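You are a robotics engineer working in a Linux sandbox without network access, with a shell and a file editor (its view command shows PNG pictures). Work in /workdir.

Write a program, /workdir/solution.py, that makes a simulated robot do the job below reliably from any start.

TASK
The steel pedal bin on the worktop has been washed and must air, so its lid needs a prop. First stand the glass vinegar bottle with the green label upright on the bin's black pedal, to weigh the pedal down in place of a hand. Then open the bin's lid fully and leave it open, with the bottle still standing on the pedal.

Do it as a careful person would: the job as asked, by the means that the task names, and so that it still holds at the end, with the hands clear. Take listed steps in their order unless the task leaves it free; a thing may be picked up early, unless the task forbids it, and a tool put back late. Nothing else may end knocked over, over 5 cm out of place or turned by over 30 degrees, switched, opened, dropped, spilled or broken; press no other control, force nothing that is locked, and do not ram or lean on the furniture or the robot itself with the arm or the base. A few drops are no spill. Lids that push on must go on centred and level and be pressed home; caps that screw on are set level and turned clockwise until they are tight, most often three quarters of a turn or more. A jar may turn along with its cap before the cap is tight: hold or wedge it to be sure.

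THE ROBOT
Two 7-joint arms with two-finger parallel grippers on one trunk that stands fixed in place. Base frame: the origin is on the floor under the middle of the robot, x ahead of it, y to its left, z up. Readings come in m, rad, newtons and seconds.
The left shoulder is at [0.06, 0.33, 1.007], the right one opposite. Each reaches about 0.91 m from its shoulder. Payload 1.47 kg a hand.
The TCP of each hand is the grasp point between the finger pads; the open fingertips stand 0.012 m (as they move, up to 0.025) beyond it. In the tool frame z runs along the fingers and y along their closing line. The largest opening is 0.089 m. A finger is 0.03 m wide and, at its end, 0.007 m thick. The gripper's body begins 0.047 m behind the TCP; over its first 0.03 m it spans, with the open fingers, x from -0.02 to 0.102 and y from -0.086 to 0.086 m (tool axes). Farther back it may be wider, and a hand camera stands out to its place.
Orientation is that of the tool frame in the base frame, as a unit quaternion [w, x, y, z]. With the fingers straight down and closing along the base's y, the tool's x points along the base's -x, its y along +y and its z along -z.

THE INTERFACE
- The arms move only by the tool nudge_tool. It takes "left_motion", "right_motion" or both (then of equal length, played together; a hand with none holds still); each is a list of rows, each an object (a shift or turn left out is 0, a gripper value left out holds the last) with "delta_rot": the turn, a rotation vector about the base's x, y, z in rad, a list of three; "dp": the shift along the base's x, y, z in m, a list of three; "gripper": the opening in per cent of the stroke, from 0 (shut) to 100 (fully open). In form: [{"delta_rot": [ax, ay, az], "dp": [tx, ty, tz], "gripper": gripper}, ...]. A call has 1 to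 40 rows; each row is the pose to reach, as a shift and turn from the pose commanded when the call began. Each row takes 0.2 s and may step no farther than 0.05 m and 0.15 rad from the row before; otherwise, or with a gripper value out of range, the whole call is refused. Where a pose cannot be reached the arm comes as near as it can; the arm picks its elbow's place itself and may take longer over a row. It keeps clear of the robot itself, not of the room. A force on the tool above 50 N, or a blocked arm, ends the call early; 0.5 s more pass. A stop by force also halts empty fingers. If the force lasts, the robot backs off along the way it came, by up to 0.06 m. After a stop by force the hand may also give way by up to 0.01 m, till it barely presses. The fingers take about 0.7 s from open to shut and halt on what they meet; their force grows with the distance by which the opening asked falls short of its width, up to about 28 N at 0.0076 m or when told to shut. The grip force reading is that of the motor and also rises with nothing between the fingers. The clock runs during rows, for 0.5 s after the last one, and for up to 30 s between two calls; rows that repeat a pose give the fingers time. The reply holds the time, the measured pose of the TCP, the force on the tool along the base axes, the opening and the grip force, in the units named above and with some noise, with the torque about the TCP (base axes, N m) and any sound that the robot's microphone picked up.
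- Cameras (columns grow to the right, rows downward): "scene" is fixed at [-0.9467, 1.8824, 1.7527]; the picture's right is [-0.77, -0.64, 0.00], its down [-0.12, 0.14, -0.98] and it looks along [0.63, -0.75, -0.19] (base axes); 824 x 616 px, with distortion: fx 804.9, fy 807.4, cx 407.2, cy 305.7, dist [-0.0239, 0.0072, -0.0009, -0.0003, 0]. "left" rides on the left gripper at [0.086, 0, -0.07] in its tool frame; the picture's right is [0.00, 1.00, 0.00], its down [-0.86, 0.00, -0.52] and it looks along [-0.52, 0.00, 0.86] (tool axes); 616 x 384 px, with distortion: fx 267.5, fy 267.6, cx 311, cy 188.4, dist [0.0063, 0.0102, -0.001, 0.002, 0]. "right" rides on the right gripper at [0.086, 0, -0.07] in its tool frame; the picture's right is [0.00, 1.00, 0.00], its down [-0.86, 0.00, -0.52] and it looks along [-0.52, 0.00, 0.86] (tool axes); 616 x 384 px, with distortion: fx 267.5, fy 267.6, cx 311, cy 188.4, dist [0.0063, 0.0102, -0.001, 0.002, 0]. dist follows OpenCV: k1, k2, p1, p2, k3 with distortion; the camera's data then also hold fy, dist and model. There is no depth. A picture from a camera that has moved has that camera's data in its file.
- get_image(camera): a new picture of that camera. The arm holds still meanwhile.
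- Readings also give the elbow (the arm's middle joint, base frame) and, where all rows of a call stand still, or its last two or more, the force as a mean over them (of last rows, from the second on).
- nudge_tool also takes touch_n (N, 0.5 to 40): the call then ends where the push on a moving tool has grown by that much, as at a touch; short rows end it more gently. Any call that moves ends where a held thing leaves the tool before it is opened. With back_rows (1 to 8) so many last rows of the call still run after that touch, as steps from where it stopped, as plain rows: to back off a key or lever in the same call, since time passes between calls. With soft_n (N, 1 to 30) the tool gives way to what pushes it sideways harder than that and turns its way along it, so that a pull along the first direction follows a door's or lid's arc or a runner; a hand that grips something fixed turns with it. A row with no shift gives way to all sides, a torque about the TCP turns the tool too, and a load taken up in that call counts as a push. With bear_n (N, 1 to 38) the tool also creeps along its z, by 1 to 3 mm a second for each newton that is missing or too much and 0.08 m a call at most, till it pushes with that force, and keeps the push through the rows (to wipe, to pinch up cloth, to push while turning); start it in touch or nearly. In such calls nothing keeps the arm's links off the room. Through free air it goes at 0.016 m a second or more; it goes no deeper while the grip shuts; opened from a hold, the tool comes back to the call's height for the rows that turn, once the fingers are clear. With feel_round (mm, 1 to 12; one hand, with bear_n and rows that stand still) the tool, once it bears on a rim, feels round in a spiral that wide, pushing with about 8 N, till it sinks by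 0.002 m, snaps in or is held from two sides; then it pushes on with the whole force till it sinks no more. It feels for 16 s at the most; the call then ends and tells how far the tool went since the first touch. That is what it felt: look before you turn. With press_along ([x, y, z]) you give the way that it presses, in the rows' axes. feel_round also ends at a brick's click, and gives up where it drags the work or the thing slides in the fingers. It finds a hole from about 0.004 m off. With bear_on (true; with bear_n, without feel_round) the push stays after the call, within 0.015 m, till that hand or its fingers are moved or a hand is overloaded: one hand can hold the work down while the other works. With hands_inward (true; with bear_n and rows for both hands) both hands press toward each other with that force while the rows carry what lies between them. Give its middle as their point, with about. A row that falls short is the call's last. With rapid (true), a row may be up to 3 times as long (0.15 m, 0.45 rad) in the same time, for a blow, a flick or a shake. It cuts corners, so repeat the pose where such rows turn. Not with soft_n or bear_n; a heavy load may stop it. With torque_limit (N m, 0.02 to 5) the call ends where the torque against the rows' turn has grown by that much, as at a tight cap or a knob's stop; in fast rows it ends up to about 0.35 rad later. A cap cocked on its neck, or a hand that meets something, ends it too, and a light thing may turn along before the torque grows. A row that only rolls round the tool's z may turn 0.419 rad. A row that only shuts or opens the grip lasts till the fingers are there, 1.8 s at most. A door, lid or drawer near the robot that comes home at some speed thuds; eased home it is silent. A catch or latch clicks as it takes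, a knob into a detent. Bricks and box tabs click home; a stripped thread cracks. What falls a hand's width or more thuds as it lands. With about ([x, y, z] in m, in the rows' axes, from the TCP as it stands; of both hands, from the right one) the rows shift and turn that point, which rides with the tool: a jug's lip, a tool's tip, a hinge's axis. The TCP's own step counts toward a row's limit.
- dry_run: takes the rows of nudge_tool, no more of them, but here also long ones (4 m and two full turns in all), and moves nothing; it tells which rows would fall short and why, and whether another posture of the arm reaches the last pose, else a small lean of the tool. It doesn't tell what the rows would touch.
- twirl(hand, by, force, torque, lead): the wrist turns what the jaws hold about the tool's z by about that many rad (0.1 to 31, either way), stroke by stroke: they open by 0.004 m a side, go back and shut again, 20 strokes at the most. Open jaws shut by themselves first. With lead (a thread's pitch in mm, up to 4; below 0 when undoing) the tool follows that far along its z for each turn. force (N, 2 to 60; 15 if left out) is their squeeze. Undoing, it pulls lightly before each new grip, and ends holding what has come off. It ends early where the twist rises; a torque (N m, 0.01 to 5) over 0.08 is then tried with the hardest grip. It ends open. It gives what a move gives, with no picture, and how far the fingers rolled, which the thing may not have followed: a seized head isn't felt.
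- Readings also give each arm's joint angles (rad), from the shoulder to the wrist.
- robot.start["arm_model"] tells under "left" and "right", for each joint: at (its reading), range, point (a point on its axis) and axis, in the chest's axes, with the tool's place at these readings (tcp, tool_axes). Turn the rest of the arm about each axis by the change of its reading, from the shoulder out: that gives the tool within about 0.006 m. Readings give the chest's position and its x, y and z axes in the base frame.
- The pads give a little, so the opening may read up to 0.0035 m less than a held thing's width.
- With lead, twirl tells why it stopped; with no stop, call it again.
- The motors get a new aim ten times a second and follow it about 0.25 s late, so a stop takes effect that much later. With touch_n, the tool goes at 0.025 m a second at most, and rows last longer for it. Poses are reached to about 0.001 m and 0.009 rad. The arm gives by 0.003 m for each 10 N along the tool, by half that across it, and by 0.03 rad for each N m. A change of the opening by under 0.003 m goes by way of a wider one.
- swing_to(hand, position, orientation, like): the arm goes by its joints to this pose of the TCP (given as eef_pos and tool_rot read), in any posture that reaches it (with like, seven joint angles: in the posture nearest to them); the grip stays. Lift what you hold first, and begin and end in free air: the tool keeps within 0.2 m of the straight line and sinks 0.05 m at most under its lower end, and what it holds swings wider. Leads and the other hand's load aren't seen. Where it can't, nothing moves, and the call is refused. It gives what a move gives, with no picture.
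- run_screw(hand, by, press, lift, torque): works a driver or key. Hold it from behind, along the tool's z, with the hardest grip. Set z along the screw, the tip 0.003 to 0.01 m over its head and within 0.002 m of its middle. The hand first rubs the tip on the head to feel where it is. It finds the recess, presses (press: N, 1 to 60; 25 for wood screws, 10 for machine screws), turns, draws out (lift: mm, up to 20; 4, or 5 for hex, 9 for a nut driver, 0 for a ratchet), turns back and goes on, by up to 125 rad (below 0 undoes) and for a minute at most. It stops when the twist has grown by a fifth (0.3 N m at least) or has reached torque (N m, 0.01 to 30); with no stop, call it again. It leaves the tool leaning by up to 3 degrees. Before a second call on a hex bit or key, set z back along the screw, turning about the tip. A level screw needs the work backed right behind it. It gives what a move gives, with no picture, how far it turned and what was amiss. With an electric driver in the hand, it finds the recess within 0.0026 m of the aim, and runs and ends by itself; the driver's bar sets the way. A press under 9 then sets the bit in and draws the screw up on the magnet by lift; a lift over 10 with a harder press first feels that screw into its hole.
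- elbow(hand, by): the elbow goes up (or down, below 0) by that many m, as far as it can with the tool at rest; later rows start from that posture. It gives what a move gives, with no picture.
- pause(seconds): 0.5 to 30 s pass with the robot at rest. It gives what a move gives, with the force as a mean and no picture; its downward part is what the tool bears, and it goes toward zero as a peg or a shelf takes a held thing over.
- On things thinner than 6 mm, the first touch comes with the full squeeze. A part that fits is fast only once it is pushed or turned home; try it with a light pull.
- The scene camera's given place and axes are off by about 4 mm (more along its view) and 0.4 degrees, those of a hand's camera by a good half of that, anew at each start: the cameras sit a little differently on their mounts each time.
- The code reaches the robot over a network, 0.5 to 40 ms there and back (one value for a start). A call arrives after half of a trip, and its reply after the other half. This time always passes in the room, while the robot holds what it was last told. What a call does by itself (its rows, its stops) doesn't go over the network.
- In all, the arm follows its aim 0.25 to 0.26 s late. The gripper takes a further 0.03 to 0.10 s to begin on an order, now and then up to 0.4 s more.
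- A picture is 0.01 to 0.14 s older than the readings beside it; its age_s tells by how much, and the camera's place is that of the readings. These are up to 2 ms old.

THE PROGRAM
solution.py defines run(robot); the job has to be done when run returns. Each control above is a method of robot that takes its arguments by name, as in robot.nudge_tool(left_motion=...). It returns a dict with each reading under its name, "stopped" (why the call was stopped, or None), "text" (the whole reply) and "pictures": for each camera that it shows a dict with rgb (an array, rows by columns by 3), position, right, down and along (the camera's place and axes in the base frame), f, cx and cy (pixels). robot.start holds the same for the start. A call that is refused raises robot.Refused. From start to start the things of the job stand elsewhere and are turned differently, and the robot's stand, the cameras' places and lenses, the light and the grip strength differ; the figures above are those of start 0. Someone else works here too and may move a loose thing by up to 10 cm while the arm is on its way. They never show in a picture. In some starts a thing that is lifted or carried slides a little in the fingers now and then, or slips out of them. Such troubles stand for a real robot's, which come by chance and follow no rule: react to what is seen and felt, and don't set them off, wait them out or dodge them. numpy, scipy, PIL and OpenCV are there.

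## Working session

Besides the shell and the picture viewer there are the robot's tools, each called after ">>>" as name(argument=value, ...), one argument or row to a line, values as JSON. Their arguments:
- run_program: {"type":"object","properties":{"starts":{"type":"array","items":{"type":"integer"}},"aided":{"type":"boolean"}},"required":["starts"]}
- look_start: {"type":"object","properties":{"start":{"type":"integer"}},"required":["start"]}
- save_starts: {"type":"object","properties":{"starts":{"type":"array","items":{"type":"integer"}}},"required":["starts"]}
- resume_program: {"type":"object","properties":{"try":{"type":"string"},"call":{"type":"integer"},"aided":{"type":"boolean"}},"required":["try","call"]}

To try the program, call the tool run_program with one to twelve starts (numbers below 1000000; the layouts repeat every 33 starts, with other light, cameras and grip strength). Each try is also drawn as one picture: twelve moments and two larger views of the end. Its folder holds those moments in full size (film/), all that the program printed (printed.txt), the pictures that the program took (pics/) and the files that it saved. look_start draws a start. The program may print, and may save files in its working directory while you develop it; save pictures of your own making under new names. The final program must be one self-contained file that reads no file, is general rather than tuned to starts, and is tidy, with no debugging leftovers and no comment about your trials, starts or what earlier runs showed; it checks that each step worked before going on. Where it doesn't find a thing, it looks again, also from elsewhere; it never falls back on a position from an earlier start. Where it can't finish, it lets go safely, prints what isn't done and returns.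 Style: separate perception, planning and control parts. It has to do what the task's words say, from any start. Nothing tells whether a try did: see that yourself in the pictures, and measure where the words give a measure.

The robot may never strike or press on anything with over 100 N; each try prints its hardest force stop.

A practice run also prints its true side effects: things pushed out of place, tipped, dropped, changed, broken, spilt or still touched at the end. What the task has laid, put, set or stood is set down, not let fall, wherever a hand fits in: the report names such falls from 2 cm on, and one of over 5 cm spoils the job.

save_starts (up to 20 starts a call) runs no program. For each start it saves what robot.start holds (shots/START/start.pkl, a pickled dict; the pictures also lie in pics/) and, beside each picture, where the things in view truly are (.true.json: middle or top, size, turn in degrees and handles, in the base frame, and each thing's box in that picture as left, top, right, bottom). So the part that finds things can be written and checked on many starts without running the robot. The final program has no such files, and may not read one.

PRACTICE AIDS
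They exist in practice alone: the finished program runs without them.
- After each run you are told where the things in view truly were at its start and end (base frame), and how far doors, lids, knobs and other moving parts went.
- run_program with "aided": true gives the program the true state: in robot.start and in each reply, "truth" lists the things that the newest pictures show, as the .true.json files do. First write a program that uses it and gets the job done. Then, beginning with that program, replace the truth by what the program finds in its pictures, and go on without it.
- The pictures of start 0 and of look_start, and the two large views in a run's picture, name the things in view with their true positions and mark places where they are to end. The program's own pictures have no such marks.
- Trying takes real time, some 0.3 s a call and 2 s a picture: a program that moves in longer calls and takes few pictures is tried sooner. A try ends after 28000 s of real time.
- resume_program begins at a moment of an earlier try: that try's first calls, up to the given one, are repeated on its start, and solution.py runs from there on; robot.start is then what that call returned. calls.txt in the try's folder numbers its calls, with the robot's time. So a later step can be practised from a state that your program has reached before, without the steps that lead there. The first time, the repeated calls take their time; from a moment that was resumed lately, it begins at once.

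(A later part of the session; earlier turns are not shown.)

>>> run_program(
  starts=[1,2,3,4,5,6,7,8,9,10,11,12],
  aided=true,
)

```text
start 1: the program ran to its end; ended at 27 s after 10 calls; force stops 0; side effects: none; picture: runs/012_start1/film.png
truly, at the start (base frame, m): condiment bottle middle [0.286, -1.113, 1.03], turned -77.0 degrees; pedal middle [0.29, -0.75, 0.953], turned to -0.0 degrees (shut 0.0, open 6.0); pedal bin lid middle [0.439, -0.75, 1.277], turned to -0.0 degrees (shut 0.0, open 94.0); fried fish piece middle [0.415, 0.296, 0.94], turned -90.0 degrees; fried fish piece middle [0.448, 0.322, 0.943], turned -90.0 degrees; fried fish piece middle [0.441, 0.263, 0.944], turned -90.0 degrees; fried fish piece middle [0.451, 0.371, 0.941], turned -90.0 degrees; frying pan middle [0.457, 0.202, 0.978], turned -116.0 degrees; fried fish piece middle [0.494, 0.321, 0.941], turned -90.0 degrees; fried fish piece middle [0.496, 0.385, 0.946], turned -90.0 degrees; fried fish piece middle [0.474, 0.227, 0.94], turned -90.0 degrees; fried fish piece middle [0.508, 0.269, 0.942], turned -90.0 degrees; fried fish piece middle [0.53, 0.332, 0.942], turned -90.0 degrees; fried fish piece middle [0.513, 0.223, 0.945], turned -90.0 degrees; fried fish piece middle [0.548, 0.376, 0.942], turned -90.0 degrees; fried fish piece middle [0.546, 0.284, 0.941], turned -90.0 degrees
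truly, at the end (base frame, m): condiment bottle middle [0.286, -1.113, 1.03], turned -77.0 degrees; pedal middle [0.29, -0.75, 0.953], turned to -0.0 degrees (shut 0.0, open 6.0); pedal bin lid middle [0.439, -0.75, 1.277], turned to -0.0 degrees (shut 0.0, open 94.0); fried fish piece middle [0.415, 0.296, 0.94], turned -90.0 degrees; fried fish piece middle [0.448, 0.322, 0.943], turned -90.0 degrees; fried fish piece middle [0.441, 0.263, 0.944], turned -90.0 degrees; fried fish piece middle [0.451, 0.371, 0.941], turned -90.0 degrees; frying pan middle [0.457, 0.202, 0.978], turned -116.0 degrees; fried fish piece middle [0.494, 0.321, 0.941], turned -90.0 degrees; fried fish piece middle [0.496, 0.385, 0.946], turned -90.0 degrees; fried fish piece middle [0.474, 0.227, 0.94], turned -90.0 degrees; fried fish piece middle [0.508, 0.269, 0.942], turned -90.0 degrees; fried fish piece middle [0.53, 0.332, 0.942], turned -90.0 degrees; fried fish piece middle [0.513, 0.223, 0.945], turned -90.0 degrees; fried fish piece middle [0.548, 0.376, 0.942], turned -90.0 degrees; fried fish piece middle [0.546, 0.284, 0.941], turned -90.0 degrees
truly, parts that move: pedal turns from 0 (shut) to 6 (open) degrees: -0 at the start, -0 to -0 on the way, -0 at the end; pedal bin lid turns from 0 (shut) to 94 (open) degrees: -0 at the start, -0 to -0 on the way, -0 at the end
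Not done: the bottle is not on the pedal under an open lid (the bottle was not found).
10 calls; cpu 5

start 2: the program ran to its end; ended at 165 s after 75 calls; force stops 0; side effects: none; picture: runs/012_start2/film.png
truly, at the start (base frame, m): condiment bottle middle [0.03, -0.583, 1.03], turned -93.0 degrees; pedal middle [0.45, -0.59, 0.953], turned to -0.0 degrees (shut 0.0, open 6.0); pedal bin lid middle [0.45, -0.739, 1.277], turned to -0.0 degrees (shut 0.0, open 94.0); lid middle [0.03, -0.583, 1.141], turned -93.0 degrees; skimmer middle [0.1, -0.84, 0.923], turned 178.0 degrees; raw fish steak middle [0.087, -0.978, 0.931], turned -61.0 degrees; raw fish steak middle [0.15, -0.979, 0.93], turned -108.0 degrees; ramekin middle [-0.05, -0.97, 0.937], turned 180.0 degrees; raw fish steak middle [0.213, -0.977, 0.933], turned -155.0 degrees; fish tray middle [0.15, -1.01, 0.928], turned 180.0 degrees; raw fish steak middle [0.086, -1.04, 0.93], turned 80.0 degrees; raw fish steak middle [0.152, -1.043, 0.932], turned 33.0 degrees; pedal bin middle [0.45, -0.74, 1.086], turned -180.0 degrees
truly, at the end (base frame, m): condiment bottle middle [0.441, -0.574, 1.046], turned -93.0 degrees; pedal middle [0.45, -0.591, 0.925], turned to 6.5 degrees (shut 0.0, open 6.0); pedal bin lid middle [0.45, -0.888, 1.388], turned to 94.0 degrees (shut 0.0, open 94.0); lid middle [0.441, -0.561, 1.156], turned -93.0 degrees
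truly, parts that move: pedal turns from 0 (shut) to 6 (open) degrees: -0 at the start, -0 to 6.5 on the way, 6.5 at the end; pedal bin lid turns from 0 (shut) to 94 (open) degrees: -0 at the start, -0 to 94 on the way, 94 at the end; middle drawer slides from 0 (shut) to 380 (open) mm: 0 at the start, 0 to 0 on the way, 0 at the end; plate cupboard door turns from 0 (shut) to 92 (open) degrees: 0 at the start, 0 to 0 on the way, 0 at the end
Done: the bottle stands on the pedal and the lid is fully open.
75 calls; cpu 11 B [0.166 0.009 0.132] tilt 7 cap [0.179 0.009 0.242] bin [ 0.45 -0.74] lid 94.0

start 3: the program ran to its end; ended at 145 s after 66 calls; force stops 0; side effects: none; picture: runs/012_start3/film.png
truly, at the start (base frame, m): condiment bottle middle [0.825, 0.21, 1.03], turned 88.0 degrees; pedal middle [0.523, 0.382, 0.953], turned to -0.0 degrees (shut 0.0, open 6.0); pedal bin lid middle [0.629, 0.487, 1.277], turned to -0.0 degrees (shut 0.0, open 94.0); pedal bin middle [0.629, 0.488, 1.086], turned -45.0 degrees
truly, at the end (base frame, m): condiment bottle middle [0.52, 0.362, 1.046], turned 96.0 degrees; pedal middle [0.524, 0.383, 0.925], turned to 6.5 degrees (shut 0.0, open 6.0); pedal bin lid middle [0.734, 0.593, 1.388], turned to 94.0 degrees (shut 0.0, open 94.0); lid middle [0.511, 0.354, 1.156], turned 96.0 degrees
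truly, parts that move: pedal turns from 0 (shut) to 6 (open) degrees: -0 at the start, -0 to 6.5 on the way, 6.5 at the end; pedal bin lid turns from 0 (shut) to 94 (open) degrees: -0 at the start, -0 to 94 on the way, 94 at the end; middle drawer slides from 0 (shut) to 380 (open) mm: 0 at the start, 0 to 0 on the way, 0 at the end; plate cupboard door turns from 0 (shut) to 92 (open) degrees: 0 at the start, 0 to 0 on the way, 0 at the end
Done: the bottle stands on the pedal and the lid is fully open.
66 calls; cpu 9 B [0.1666 0.0113 0.132 ] tilt 7 cap [0.1787 0.0106 0.242 ] bin [0.63  0.488] lid 94.0

start 4: the program ran to its end; ended at 151 s after 71 calls; force stops 0; side effects: none; picture: runs/012_start4/film.png
truly, at the start (base frame, m): condiment bottle middle [0.698, 0.245, 1.03], turned 51.0 degrees; pedal middle [0.382, 0.453, 0.953], turned to -0.0 degrees (shut 0.0, open 6.0); pedal bin lid middle [0.487, 0.558, 1.277], turned to -0.0 degrees (shut 0.0, open 94.0); pedal bin middle [0.488, 0.559, 1.086], turned -45.0 degrees; lid middle [0.698, 0.245, 1.141], turned 51.0 degrees
truly, at the end (base frame, m): condiment bottle middle [0.381, 0.43, 1.045], turned 56.0 degrees; pedal middle [0.383, 0.453, 0.925], turned to 6.5 degrees (shut 0.0, open 6.0); pedal bin lid middle [0.593, 0.663, 1.388], turned to 94.0 degrees (shut 0.0, open 94.0); lid middle [0.372, 0.422, 1.156], turned 56.0 degrees
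truly, parts that move: pedal turns from 0 (shut) to 6 (open) degrees: -0 at the start, -0 to 6.5 on the way, 6.5 at the end; pedal bin lid turns from 0 (shut) to 94 (open) degrees: -0 at the start, -0 to 94 on the way, 94 at the end; middle drawer slides from 0 (shut) to 380 (open) mm: 0 at the start, 0 to 0 on the way, 0 at the end; plate cupboard door turns from 0 (shut) to 92 (open) degrees: 0 at the start, 0 to 0 on the way, 0 at the end
Done: the bottle stands on the pedal and the lid is fully open.
71 calls; cpu 10 B [0.1666 0.0156 0.131 ] tilt 7 cap [0.1787 0.0148 0.242 ] bin [0.488 0.559] lid 94.0

start 5: the program ran to its end; ended at 144 s after 66 calls; force stops 0; side effects: none; picture: runs/012_start5/film.png
truly, at the start (base frame, m): condiment bottle middle [0.834, 0.141, 1.03], turned -85.0 degrees; pedal middle [0.523, 0.382, 0.953], turned to -0.0 degrees (shut 0.0, open 6.0); pedal bin lid middle [0.629, 0.487, 1.277], turned to -0.0 degrees (shut 0.0, open 94.0); pedal bin middle [0.629, 0.488, 1.086], turned -45.0 degrees
truly, at the end (base frame, m): condiment bottle middle [0.524, 0.359, 1.046], turned -57.0 degrees; pedal middle [0.524, 0.383, 0.925], turned to 6.5 degrees (shut 0.0, open 6.0); pedal bin lid middle [0.734, 0.593, 1.388], turned to 94.0 degrees (shut 0.0, open 94.0); lid middle [0.515, 0.35, 1.156], turned -57.0 degrees
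truly, parts that move: pedal turns from 0 (shut) to 6 (open) degrees: -0 at the start, -0 to 6.5 on the way, 6.5 at the end; pedal bin lid turns from 0 (shut) to 94 (open) degrees: -0 at the start, -0 to 94 on the way, 94 at the end; middle drawer slides from 0 (shut) to 380 (open) mm: 0 at the start, 0 to 0 on the way, 0 at the end; plate cupboard door turns from 0 (shut) to 92 (open) degrees: 0 at the start, 0 to 0 on the way, 0 at the end
Done: the bottle stands on the pedal and the lid is fully open.
66 calls; cpu 9 B [0.1659 0.0163 0.132 ] tilt 7 cap [0.1787 0.0163 0.242 ] bin [0.63  0.488] lid 94.0

start 6: the program ran to its end; ended at 11 s after 4 calls; force stops 0; side effects: none; picture: runs/012_start6/film.png
truly, at the start (base frame, m): condiment bottle middle [0.791, 0.507, 1.03], turned -7.0 degrees; pedal middle [0.4, 0.54, 0.953], turned to -0.0 degrees (shut 0.0, open 6.0); pedal bin lid middle [0.4, 0.689, 1.277], turned to -0.0 degrees (shut 0.0, open 94.0); pedal bin middle [0.4, 0.69, 1.086], turned 0.0 degrees
truly, at the end (base frame, m): condiment bottle middle [0.791, 0.507, 1.03], turned -7.0 degrees; pedal middle [0.4, 0.54, 0.953], turned to -0.0 degrees (shut 0.0, open 6.0); pedal bin lid middle [0.4, 0.689, 1.277], turned to -0.0 degrees (shut 0.0, open 94.0); lid middle [0.791, 0.507, 1.141], turned -7.0 degrees; pedal bin middle [0.4, 0.69, 1.086], turned 0.0 degrees
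truly, parts that move: pedal turns from 0 (shut) to 6 (open) degrees: -0 at the start, -0 to -0 on the way, -0 at the end; pedal bin lid turns from 0 (shut) to 94 (open) degrees: -0 at the start, -0 to -0 on the way, -0 at the end
Not done: the bottle is not on the pedal under an open lid (no arm can bring the bottle to the pedal).
4 calls; cpu 10 B [0.183 0.391 0.116] tilt 0 cap [0.183 0.391 0.227] bin [0.4  0.69] lid -0.0

start 7: the program ran to its end; ended at 27 s after 10 calls; force stops 0; side effects: none; picture: runs/012_start7/film.png
truly, at the start (base frame, m): condiment bottle middle [0.823, -0.175, 1.03], turned -95.0 degrees; pedal middle [0.523, 0.099, 0.953], turned to -0.0 degrees (shut 0.0, open 6.0); pedal bin lid middle [0.629, 0.204, 1.277], turned to -0.0 degrees (shut 0.0, open 94.0); fork middle [0.509, 0.474, 0.925], turned 123.0 degrees; pedal bin middle [0.629, 0.205, 1.086], turned -45.0 degrees
truly, at the end (base frame, m): condiment bottle middle [0.823, -0.175, 1.03], turned -95.0 degrees; pedal middle [0.523, 0.099, 0.953], turned to -0.0 degrees (shut 0.0, open 6.0); pedal bin lid middle [0.629, 0.204, 1.277], turned to -0.0 degrees (shut 0.0, open 94.0)
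truly, parts that move: pedal turns from 0 (shut) to 6 (open) degrees: -0 at the start, -0 to -0 on the way, -0 at the end; pedal bin lid turns from 0 (shut) to 94 (open) degrees: -0 at the start, -0 to -0 on the way, -0 at the end
Not done: the bottle is not on the pedal under an open lid (the bottle was not found).
10 calls; cpu 4

start 8: the program ran to its end; ended at 152 s after 71 calls; force stops 0; side effects: none; picture: runs/012_start8/film.png
truly, at the start (base frame, m): condiment bottle middle [0.722, 0.149, 1.03], turned -152.0 degrees; pedal middle [0.453, 0.382, 0.953], turned to -0.0 degrees (shut 0.0, open 6.0); pedal bin lid middle [0.558, 0.487, 1.277], turned to -0.0 degrees (shut 0.0, open 94.0); pedal bin middle [0.559, 0.488, 1.086], turned -45.0 degrees; lid middle [0.722, 0.149, 1.141], turned -152.0 degrees
truly, at the end (base frame, m): condiment bottle middle [0.452, 0.361, 1.046], turned -110.0 degrees; pedal middle [0.453, 0.383, 0.925], turned to 6.5 degrees (shut 0.0, open 6.0); pedal bin lid middle [0.663, 0.593, 1.388], turned to 94.0 degrees (shut 0.0, open 94.0); lid middle [0.443, 0.352, 1.156], turned -110.0 degrees
truly, parts that move: pedal turns from 0 (shut) to 6 (open) degrees: -0 at the start, -0 to 6.5 on the way, 6.5 at the end; pedal bin lid turns from 0 (shut) to 94 (open) degrees: -0 at the start, -0 to 94 on the way, 94 at the end; middle drawer slides from 0 (shut) to 380 (open) mm: 0 at the start, 0 to 0 on the way, 0 at the end; plate cupboard door turns from 0 (shut) to 92 (open) degrees: 0 at the start, 0 to 0 on the way, 0 at the end
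Done: the bottle stands on the pedal and the lid is fully open.
71 calls; cpu 9 B [0.1652 0.0141 0.132 ] tilt 7 cap [0.1779 0.0141 0.242 ] bin [0.559 0.488] lid 94.0

start 9: the program ran to its end; ended at 154 s after 75 calls; force stops 0; side effects: none; picture: runs/012_start9/film.png
truly, at the start (base frame, m): condiment bottle middle [0.653, 0.446, 1.03], turned -159.0 degrees; pedal middle [0.453, 0.523, 0.953], turned to -0.0 degrees (shut 0.0, open 6.0); pedal bin lid middle [0.558, 0.629, 1.277], turned to -0.0 degrees (shut 0.0, open 94.0); lid middle [0.653, 0.446, 1.141], turned -159.0 degrees; pedal bin middle [0.559, 0.629, 1.086], turned -45.0 degrees
truly, at the end (base frame, m): condiment bottle middle [0.455, 0.5, 1.046], turned -156.0 degrees; pedal middle [0.453, 0.524, 0.925], turned to 6.5 degrees (shut 0.0, open 6.0); pedal bin lid middle [0.663, 0.734, 1.388], turned to 94.0 degrees (shut 0.0, open 94.0); lid middle [0.446, 0.491, 1.156], turned -156.0 degrees
truly, parts that move: pedal turns from 0 (shut) to 6 (open) degrees: -0 at the start, -0 to 6.5 on the way, 6.5 at the end; pedal bin lid turns from 0 (shut) to 94 (open) degrees: -0 at the start, -0 to 94 on the way, 94 at the end; middle drawer slides from 0 (shut) to 380 (open) mm: 0 at the start, 0 to 0 on the way, 0 at the end; plate cupboard door turns from 0 (shut) to 92 (open) degrees: 0 at the start, 0 to 0 on the way, 0 at the end
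Done: the bottle stands on the pedal and the lid is fully open.
75 calls; cpu 10 B [0.1652 0.0184 0.132 ] tilt 7 cap [0.1779 0.0184 0.242 ] bin [0.559 0.63 ] lid 94.0

start 10: the program ran to its end; ended at 162 s after 79 calls; force stops 0; side effects: none; picture: runs/012_start10/film.png
truly, at the start (base frame, m): condiment bottle middle [0.274, -0.812, 1.03], turned 48.0 degrees; pedal middle [0.453, -0.453, 0.953], turned to -0.0 degrees (shut 0.0, open 6.0); pedal bin lid middle [0.558, -0.558, 1.277], turned to -0.0 degrees (shut 0.0, open 94.0); pedal bin middle [0.559, -0.559, 1.086], turned -135.0 degrees
truly, at the end (base frame, m): condiment bottle middle [0.427, -0.45, 1.045], turned 58.0 degrees; pedal middle [0.454, -0.454, 0.925], turned to 6.5 degrees (shut 0.0, open 6.0); pedal bin lid middle [0.663, -0.663, 1.388], turned to 94.0 degrees (shut 0.0, open 94.0); lid middle [0.418, -0.441, 1.155], turned 58.0 degrees
truly, parts that move: pedal turns from 0 (shut) to 6 (open) degrees: -0 at the start, -0 to 6.5 on the way, 6.5 at the end; pedal bin lid turns from 0 (shut) to 94 (open) degrees: -0 at the start, -0 to 94 on the way, 94 at the end; middle drawer slides from 0 (shut) to 380 (open) mm: 0 at the start, 0 to 0 on the way, 0 at the end; plate cupboard door turns from 0 (shut) to 92 (open) degrees: 0 at the start, 0 to 0 on the way, 0 at the end
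Done: the bottle stands on the pedal and the lid is fully open.
79 calls; cpu 11 B [0.1702 0.0163 0.131 ] tilt 7 cap [0.1829 0.0163 0.241 ] bin [ 0.559 -0.559] lid 94.0

start 11: the program ran to its end; ended at 160 s after 70 calls; force stops 0; side effects: none; picture: runs/012_start11/film.png
truly, at the start (base frame, m): condiment bottle middle [0.259, 0.811, 1.03], turned 13.0 degrees; pedal middle [0.05, 0.69, 0.953], turned to -0.0 degrees (shut 0.0, open 6.0); pedal bin lid middle [0.05, 0.839, 1.277], turned to -0.0 degrees (shut 0.0, open 94.0); lid middle [0.259, 0.811, 1.141], turned 13.0 degrees; pedal bin middle [0.05, 0.84, 1.086], turned 0.0 degrees
truly, at the end (base frame, m): condiment bottle middle [0.064, 0.675, 1.046], turned 4.0 degrees; pedal middle [0.05, 0.691, 0.925], turned to 6.5 degrees (shut 0.0, open 6.0); pedal bin lid middle [0.05, 0.988, 1.388], turned to 94.0 degrees (shut 0.0, open 94.0); lid middle [0.064, 0.662, 1.156], turned 4.0 degrees
truly, parts that move: pedal turns from 0 (shut) to 6 (open) degrees: -0 at the start, -0 to 6.5 on the way, 6.5 at the end; pedal bin lid turns from 0 (shut) to 94 (open) degrees: -0 at the start, -0 to 94 on the way, 94 at the end; middle drawer slides from 0 (shut) to 380 (open) mm: 0 at the start, 0 to 0 on the way, 0 at the end; plate cupboard door turns from 0 (shut) to 92 (open) degrees: 0 at the start, 0 to 0 on the way, 0 at the end
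Done: the bottle stands on the pedal and the lid is fully open.
70 calls; cpu 11 B [0.165 0.014 0.132] tilt 7 cap [0.178 0.014 0.242] bin [0.05 0.84] lid 94.0

start 12: the program ran to its end; ended at 149 s after 67 calls; force stops 0; side effects: none; picture: runs/012_start12/film.png
truly, at the start (base frame, m): condiment bottle middle [0.526, -0.746, 1.03], turned 64.0 degrees; pedal middle [0.44, -0.3, 0.953], turned to -0.0 degrees (shut 0.0, open 6.0); pedal bin lid middle [0.589, -0.3, 1.277], turned to -0.0 degrees (shut 0.0, open 94.0); pedal bin middle [0.59, -0.3, 1.086], turned -90.0 degrees
truly, at the end (base frame, m): condiment bottle middle [0.423, -0.31, 1.045], turned 102.0 degrees; pedal middle [0.441, -0.3, 0.925], turned to 6.5 degrees (shut 0.0, open 6.0); pedal bin lid middle [0.738, -0.3, 1.388], turned to 94.0 degrees (shut 0.0, open 94.0); lid middle [0.41, -0.31, 1.156], turned 102.0 degrees
truly, parts that move: pedal turns from 0 (shut) to 6 (open) degrees: -0 at the start, -0 to 6.5 on the way, 6.5 at the end; pedal bin lid turns from 0 (shut) to 94 (open) degrees: -0 at the start, -0 to 94 on the way, 94 at the end; middle drawer slides from 0 (shut) to 380 (open) mm: 0 at the start, 0 to 0 on the way, 0 at the end; plate cupboard door turns from 0 (shut) to 92 (open) degrees: 0 at the start, 0 to 0 on the way, 0 at the end
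Done: the bottle stands on the pedal and the lid is fully open.
67 calls; cpu 13 B [0.167 0.01  0.131] tilt 7 cap [0.18  0.01  0.242] bin [ 0.59 -0.3 ] lid 94.0
```

```bash
cd /workdir; cat > dev/lg.sh <<'E'
sed 's/weigh_pedal>//; s/open_lid>//; s/ bin \[[^]]*\]//; s/stopped in row \([0-9]*\) ([a-z]* hand): \(.\{25\}\).*/r\1 \2/; s/  */ /g; s/, / /g; s/ nudge / /; s/ cap \[[^]]*\]//' $1 | if [ -z "$Q" ]; then sed 's/ q \[[^]]*\]//'; else cat; fi
E
chmod +x dev/lg.sh; for s in 1 6 7; do echo == $s; Q=1 dev/lg.sh runs/012_start$s/log.txt | sed 's/F \[.*\] w / w /'| cut -c1-170; done; echo; dev/lg.sh runs/012_start10/log.txt | grep -A45 "bring>carry" | tail -n +7 | head -42 | cut -c1-170; grep -h PLAN runs/012_start*/log.txt | awk '{print $8}' | sort -n | tail -5
```

```text
== 1
1 t6 r survey_bin>look_at>travel>travel p [0.2124 -0.5875 1.3161]  w 0.0889 q [-1.44 -0.44 0.13 1.45 0.26 1.95 2.44] 
 PLAN right cost 0.44 rise 0.00 dev 0.03 
2 IMG right survey_bin>look_at 
3 t11 r find_bottle>look_at>travel>travel p [0.1335 -0.7765 1.3219]  w 0.0889 q [-1.52 0.13 -0.07 0.87 0.31 1.97 2.2] 
 PLAN right cost 1.41 rise 0.00 dev 0.04 
4 IMG right find_bottle>look_at 
5 t17 r find_bottle>look_at>travel>travel p [0.1608 -0.6011 1.3158]  w 0.0889 q [-1.48 -0.33 0.02 1.33 0.27 2.1 1.83] 
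 PLAN right cost 0.04 rise 0.00 dev 0.05 
6 IMG right find_bottle>look_at 
7 t22 r find_bottle>look_at>travel>travel p [0.1653 -0.3995 1.3136]  w 0.0889 q [-1.39 -0.78 0.04 1.56 0.35 2.33 1.78] 
 PLAN right cost 0.41 rise 0.00 dev 0.02 
8 IMG right find_bottle>look_at 
9 t27 r find_bottle>look_at>travel>travel p [0.1653 -0.7005 1.3151]  w 0.0889 q [-1.54 -0.05 0.08 1.07 0.24 2.04 2.05] 
 PLAN right cost 0.43 rise 0.00 dev 0.07 
10 IMG right find_bottle>look_at 
== 6
1 t6 l survey_bin>look_at>travel>travel p [0.2564 0.4494 1.3158]  w 0.0887 q [1.04 -0.77 -0.34 1.46 -0.71 2.39 -1.72] 
 PLAN left cost 1.64 rise 0.00 dev 0.00 
2 IMG left survey_bin>look_at 
3 t11 l find_bottle>look_at>travel>travel p [0.4535 0.4335 1.3137]  w 0.0887 q [1.58 -0.3 -1.23 1.04 -0.59 2.09 -2.04] B [0.183 0.391 0.116] tilt 0 lid -0.0 
 PLAN left cost 0.82 rise 0.00 dev 0.01 
4 IMG left find_bottle>look_at B [0.183 0.391 0.116] tilt 0 lid -0.0
== 7
1 t5 l survey_bin>look_at>travel>travel p [0.3556 0.2652 1.3162]  w 0.0887 q [1.7 -0.72 -0.52 1.42 -0.66 2.13 -2.5] 
 PLAN left cost 1.42 rise 0.00 dev 0.01 
2 IMG left survey_bin>look_at 
3 t11 r find_bottle>look_at>travel>travel p [0.4356 -0.0287 1.3235]  w 0.0888 q [1.18 0.14 -0.53 0.9 -0.05 1.83 -2.78] 
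 PLAN right cost 1.44 rise 0.00 dev 0.07 
4 IMG right find_bottle>look_at 
5 t16 l find_bottle>look_at>travel>travel p [0.2759 0.1965 1.3137]  w 0.0887 q [1.55 -0.56 -0.32 1.45 -0.48 2.17 -1.87] 
 PLAN left cost 0.80 rise 0.00 dev 0.01 
6 IMG left find_bottle>look_at 
7 t22 l find_bottle>look_at>travel>travel p [0.1483 0.2887 1.314]  w 0.0887 q [1.27 -0.75 -0.01 1.51 -0.34 2.46 -1.34] 
 PLAN left cost 0.04 rise 0.00 dev 0.00 
8 IMG left find_bottle>look_at 
9 t27 r find_bottle>look_at>travel>travel p [0.3508 0.0165 1.324]  w 0.0888 q [1.32 -0.02 -0.37 1.08 -0.14 1.79 -2.78] 
 PLAN right cost 1.00 rise 0.00 dev 0.03 
10 IMG right find_bottle>look_at 

22 t44 r bring>carry p [0.4262 -0.4514 1.1924] F [-0.7 -0.1 -7.9] T [0.04 0.07 -0.01] w 0.0307 B [0.1666 0.017 0.178 ] tilt 3 lid -0.0 
23 IMG right bring>check B [0.1666 0.017 0.178 ] tilt 3 lid -0.0
24 t45 pause r bring>creep_to_wall>torque p [0.4262 -0.4514 1.1925] F [0.9 -0.5 -7.9] T [0.02 0.06 -0.02] w 0.0307 q B [0.1666 0.017 0.178 ] tilt 3 lid -0.0 
25 t46 pause r bring>creep_to_wall>torque p [0.4262 -0.4514 1.1925] F [-0.2 -0.2 -8.1] T [0.02 0.02 0.01] w 0.0307 q B [0.1666 0.017 0.178 ] tilt 2 lid -0.0 
26 t47 pause r bring>creep_to_wall>torque p [0.4262 -0.4514 1.1925] F [-0.9 -0.1 -8.3] T [-0.01 0.04 -0.01] w 0.0307 q B [0.1666 0.017 0.177 ] tilt 2 lid -0.0 
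27 t48 pause r bring>creep_to_wall>torque p [0.4262 -0.4514 1.1925] F [0.7 0.1 -8.4] T [0.01 0.05 0.02] w 0.0307 q B [0.1666 0.017 0.177 ] tilt 2 lid -0.0 
28 t49 pause r bring>creep_to_wall>torque p [0.4262 -0.4514 1.1925] F [0.0 0.1 -8.3] T [0.01 0.04 0.02] w 0.0307 q B [0.1666 0.017 0.177 ] tilt 2 lid -0.0 
29 t50 r bring>creep_to_wall p [0.4266 -0.4518 1.1925] F [0.2 -0.5 -9.1] T [0.04 0.01 0.02] w 0.0307 B [0.1652 0.017 0.177 ] tilt 2 lid -0.0 
30 t52 r bring>creep_to_wall p [0.428 -0.4519 1.1922] F [-0.3 0.5 -8.2] T [0.04 0.02 0.01] w 0.0307 B [0.1645 0.0163 0.177 ] tilt 2 lid -0.0 
31 t53 r bring>creep_to_wall p [0.4291 -0.4532 1.1918] F [0.4 0.9 -7.5] T [0.04 0.02 0.0] w 0.0307 B [0.1631 0.0163 0.176 ] tilt 2 lid -0.0 
32 t54 r bring>creep_to_wall p [0.4305 -0.4533 1.1916] F [0.0 0.2 -8.4] T [0.03 -0.02 0.01] w 0.0307 B [0.1624 0.0156 0.176 ] tilt 2 lid -0.0 
33 t56 r bring>creep_to_wall p [0.431 -0.4539 1.1924] F [0.5 -0.9 -7.6] T [0.02 0.05 0.03] w 0.0307 B [0.161 0.0156 0.177 ] tilt 2 lid -0.0 
34 t57 r bring>creep_to_wall p [0.432 -0.4546 1.1921] F [-0.5 0.1 -7.7] T [0.03 0.02 -0.03] w 0.0307 B [0.161 0.0156 0.176 ] tilt 2 lid -0.0 
35 t58 r bring>creep_to_wall p [0.4331 -0.4562 1.1914] F [-0.4 0.4 -7.9] T [0.02 0.02 0.02] w 0.0307 B [0.1589 0.0163 0.176 ] tilt 2 lid -0.0 
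36 t60 r bring>creep_to_wall p [0.4328 -0.457 1.1924] F [0.7 -0.4 -8.0] T [0.0 0.04 0.0] w 0.0307 B [0.1589 0.0163 0.176 ] tilt 2 lid -0.0 
37 t61 r bring>creep_to_wall p [0.4342 -0.4571 1.192] F [0.1 0.4 -8.2] T [0.0 -0.01 -0.01] w 0.0307 B [0.1574 0.0163 0.176 ] tilt 2 lid -0.0 
38 t62 r bring>creep_to_wall p [0.4346 -0.4591 1.1927] F [0.6 -0.6 -8.1] T [0.01 0.03 0.0] w 0.0307 B [0.156 0.0163 0.177 ] tilt 2 lid -0.0 
39 t64 r bring>creep_to_wall p [0.4359 -0.4587 1.1922] F [-0.5 0.3 -8.3] T [0.04 0.03 -0.02] w 0.0307 B [0.1553 0.0156 0.176 ] tilt 1 lid -0.0 
40 t65 r bring>creep_to_wall p [0.4364 -0.4592 1.192] F [0.6 0.1 -8.6] T [0.08 0.06 0.01] w 0.0307 B [0.1553 0.0156 0.176 ] tilt 1 lid -0.0 
41 t66 pause r bring>creep_to_wall>torque p [0.4364 -0.4592 1.192] F [-0.1 0.0 -8.5] T [0.02 0.07 -0.02] w 0.0307 q B [0.1553 0.0156 0.176 ] tilt 1 lid -0.0 
42 t67 pause r bring>creep_to_wall>torque p [0.4364 -0.4592 1.192] F [0.4 0.0 -8.0] T [0.01 0.06 -0.01] w 0.0307 q B [0.1553 0.0156 0.176 ] tilt 1 lid -0.0 
43 t68 r bring>creep_to_wall p [0.4371 -0.4596 1.1916] F [0.4 0.9 -7.7] T [0.04 0.04 -0.01] w 0.0307 B [0.1553 0.0156 0.176 ] tilt 1 lid -0.0 
44 t70 r bring>creep_to_wall p [0.4377 -0.4609 1.192] F [-0.8 0.2 -9.2] T [0.09 0.09 0.03] w 0.0307 B [0.1539 0.0156 0.176 ] tilt 1 lid -0.0 
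45 t70 pause r bring>creep_to_wall>torque p [0.4377 -0.4609 1.192] F [-0.6 0.3 -8.5] T [0.06 0.05 -0.02] w 0.0307 q B [0.1539 0.0156 0.176 ] tilt 1 lid -0.0 
46 t72 pause r bring>creep_to_wall>torque p [0.4377 -0.461 1.192] F [0.2 0.8 -8.7] T [0.1 0.07 0.0] w 0.0307 q B [0.1532 0.0163 0.176 ] tilt 1 lid -0.0 
47 t73 r bring>creep_to_wall p [0.4377 -0.4609 1.192] F [-0.1 -0.4 -8.8] T [0.07 0.04 -0.03] w 0.0307 B [0.1539 0.017 0.176 ] tilt 1 lid -0.0 
48 t74 r bring>creep_to_wall p [0.4381 -0.4614 1.1918] F [-0.1 0.9 -9.1] T [0.09 0.11 0.02] w 0.0307 B [0.1532 0.0163 0.176 ] tilt 1 lid -0.0 
49 t75 pause r bring>creep_to_wall>torque p [0.4381 -0.4614 1.1918] F [-0.4 0.5 -8.7] T [0.13 0.07 0.0] w 0.0307 q B [0.1532 0.0163 0.176 ] tilt 1 lid -0.0 
50 t76 pause r bring>creep_to_wall>torque p [0.4381 -0.4614 1.1918] F [-0.8 0.1 -8.4] T [0.14 0.15 0.0] w 0.0307 q B [0.1539 0.017 0.176 ] tilt 1 lid -0.0 
51 t84 r bring>lower p [0.4379 -0.4624 1.1763] F [-0.1 0.5 -6.5] T [0.07 0.11 0.02] w 0.0307 B [0.1525 0.017 0.161 ] tilt 0 lid -0.0 STOP r36 the force on the tool cha
52 t85 pause r bring>lower p [0.4379 -0.4619 1.1763] F [0.5 -0.3 -6.5] T [0.01 0.06 -0.03] w 0.0307 q B [0.1532 0.0163 0.161 ] tilt 0 lid -0.0 
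53 t86 r bring>lower p [0.4382 -0.4622 1.1763] F [0.7 0.3 -4.9] T [-0.01 0.11 0.01] w 0.0307 B [0.1532 0.0163 0.161 ] tilt 0 lid -0.0 
54 t87 pause r bring>lower p [0.4382 -0.4622 1.1763] F [0.0 0.0 -4.0] T [0.02 0.09 -0.01] w 0.0307 q B [0.1532 0.0163 0.161 ] tilt 0 lid -0.0 
55 t88 r bring>lower p [0.4381 -0.4622 1.1763] F [0.0 -1.0 -3.5] T [0.05 0.08 0.0] w 0.0307 B [0.1532 0.0163 0.161 ] tilt 0 lid -0.0 
56 t90 pause r bring>lower p [0.4382 -0.4622 1.1763] F [-0.3 0.7 -3.9] T [0.07 0.11 0.01] w 0.0307 q B [0.1532 0.0163 0.161 ] tilt 0 lid -0.0 
57 t91 r bring>lower p [0.4379 -0.4614 1.1762] F [0.6 0.7 -0.1] T [-0.03 0.06 0.02] w 0.0307 B [0.1532 0.0163 0.161 ] tilt 0 lid -0.0 
58 t92 pause r bring>lower p [0.4379 -0.4614 1.1762] F [1.2 -0.9 1.5] T [-0.02 0.03 0.0] w 0.0307 q B [0.1532 0.0163 0.161 ] tilt 0 lid -0.0 
59 t95 r bring>straighten p [0.4418 -0.4644 1.1772] F [-10.1 4.4 -1.0] T [-0.05 0.18 0.07] w 0.0307 B [0.1532 0.0163 0.161 ] tilt 2 lid -0.0 
60 t98 r bring>release>grip p [0.4417 -0.4637 1.1772] F [0.6 0.2 0.4] T [0.0 0.0 -0.03] w 0.0527 B [0.1574 0.0163 0.16 ] tilt 0 lid -0.0 
61 t101 r bring>release p [0.4019 -0.4245 1.2596] F [0.4 -0.3 0.1] T [0.01 -0.03 -0.02] w 0.0527 B [0.1574 0.0163 0.16 ] tilt 0 lid -0.0 
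62 IMG right weigh_pedal B [0.1574 0.0163 0.16 ] tilt 0 lid -0.0
63 t108 r plan_opening>travel>travel p [0.3907 -0.3918 1.2603] F [0.4 0.2 0.5] T [0.0 -0.01 0.03] w 0.0527 B [0.1574 0.0163 0.16 ] tilt 0 lid -0.0 
0.05
0.05
0.06
0.07
0.07
```

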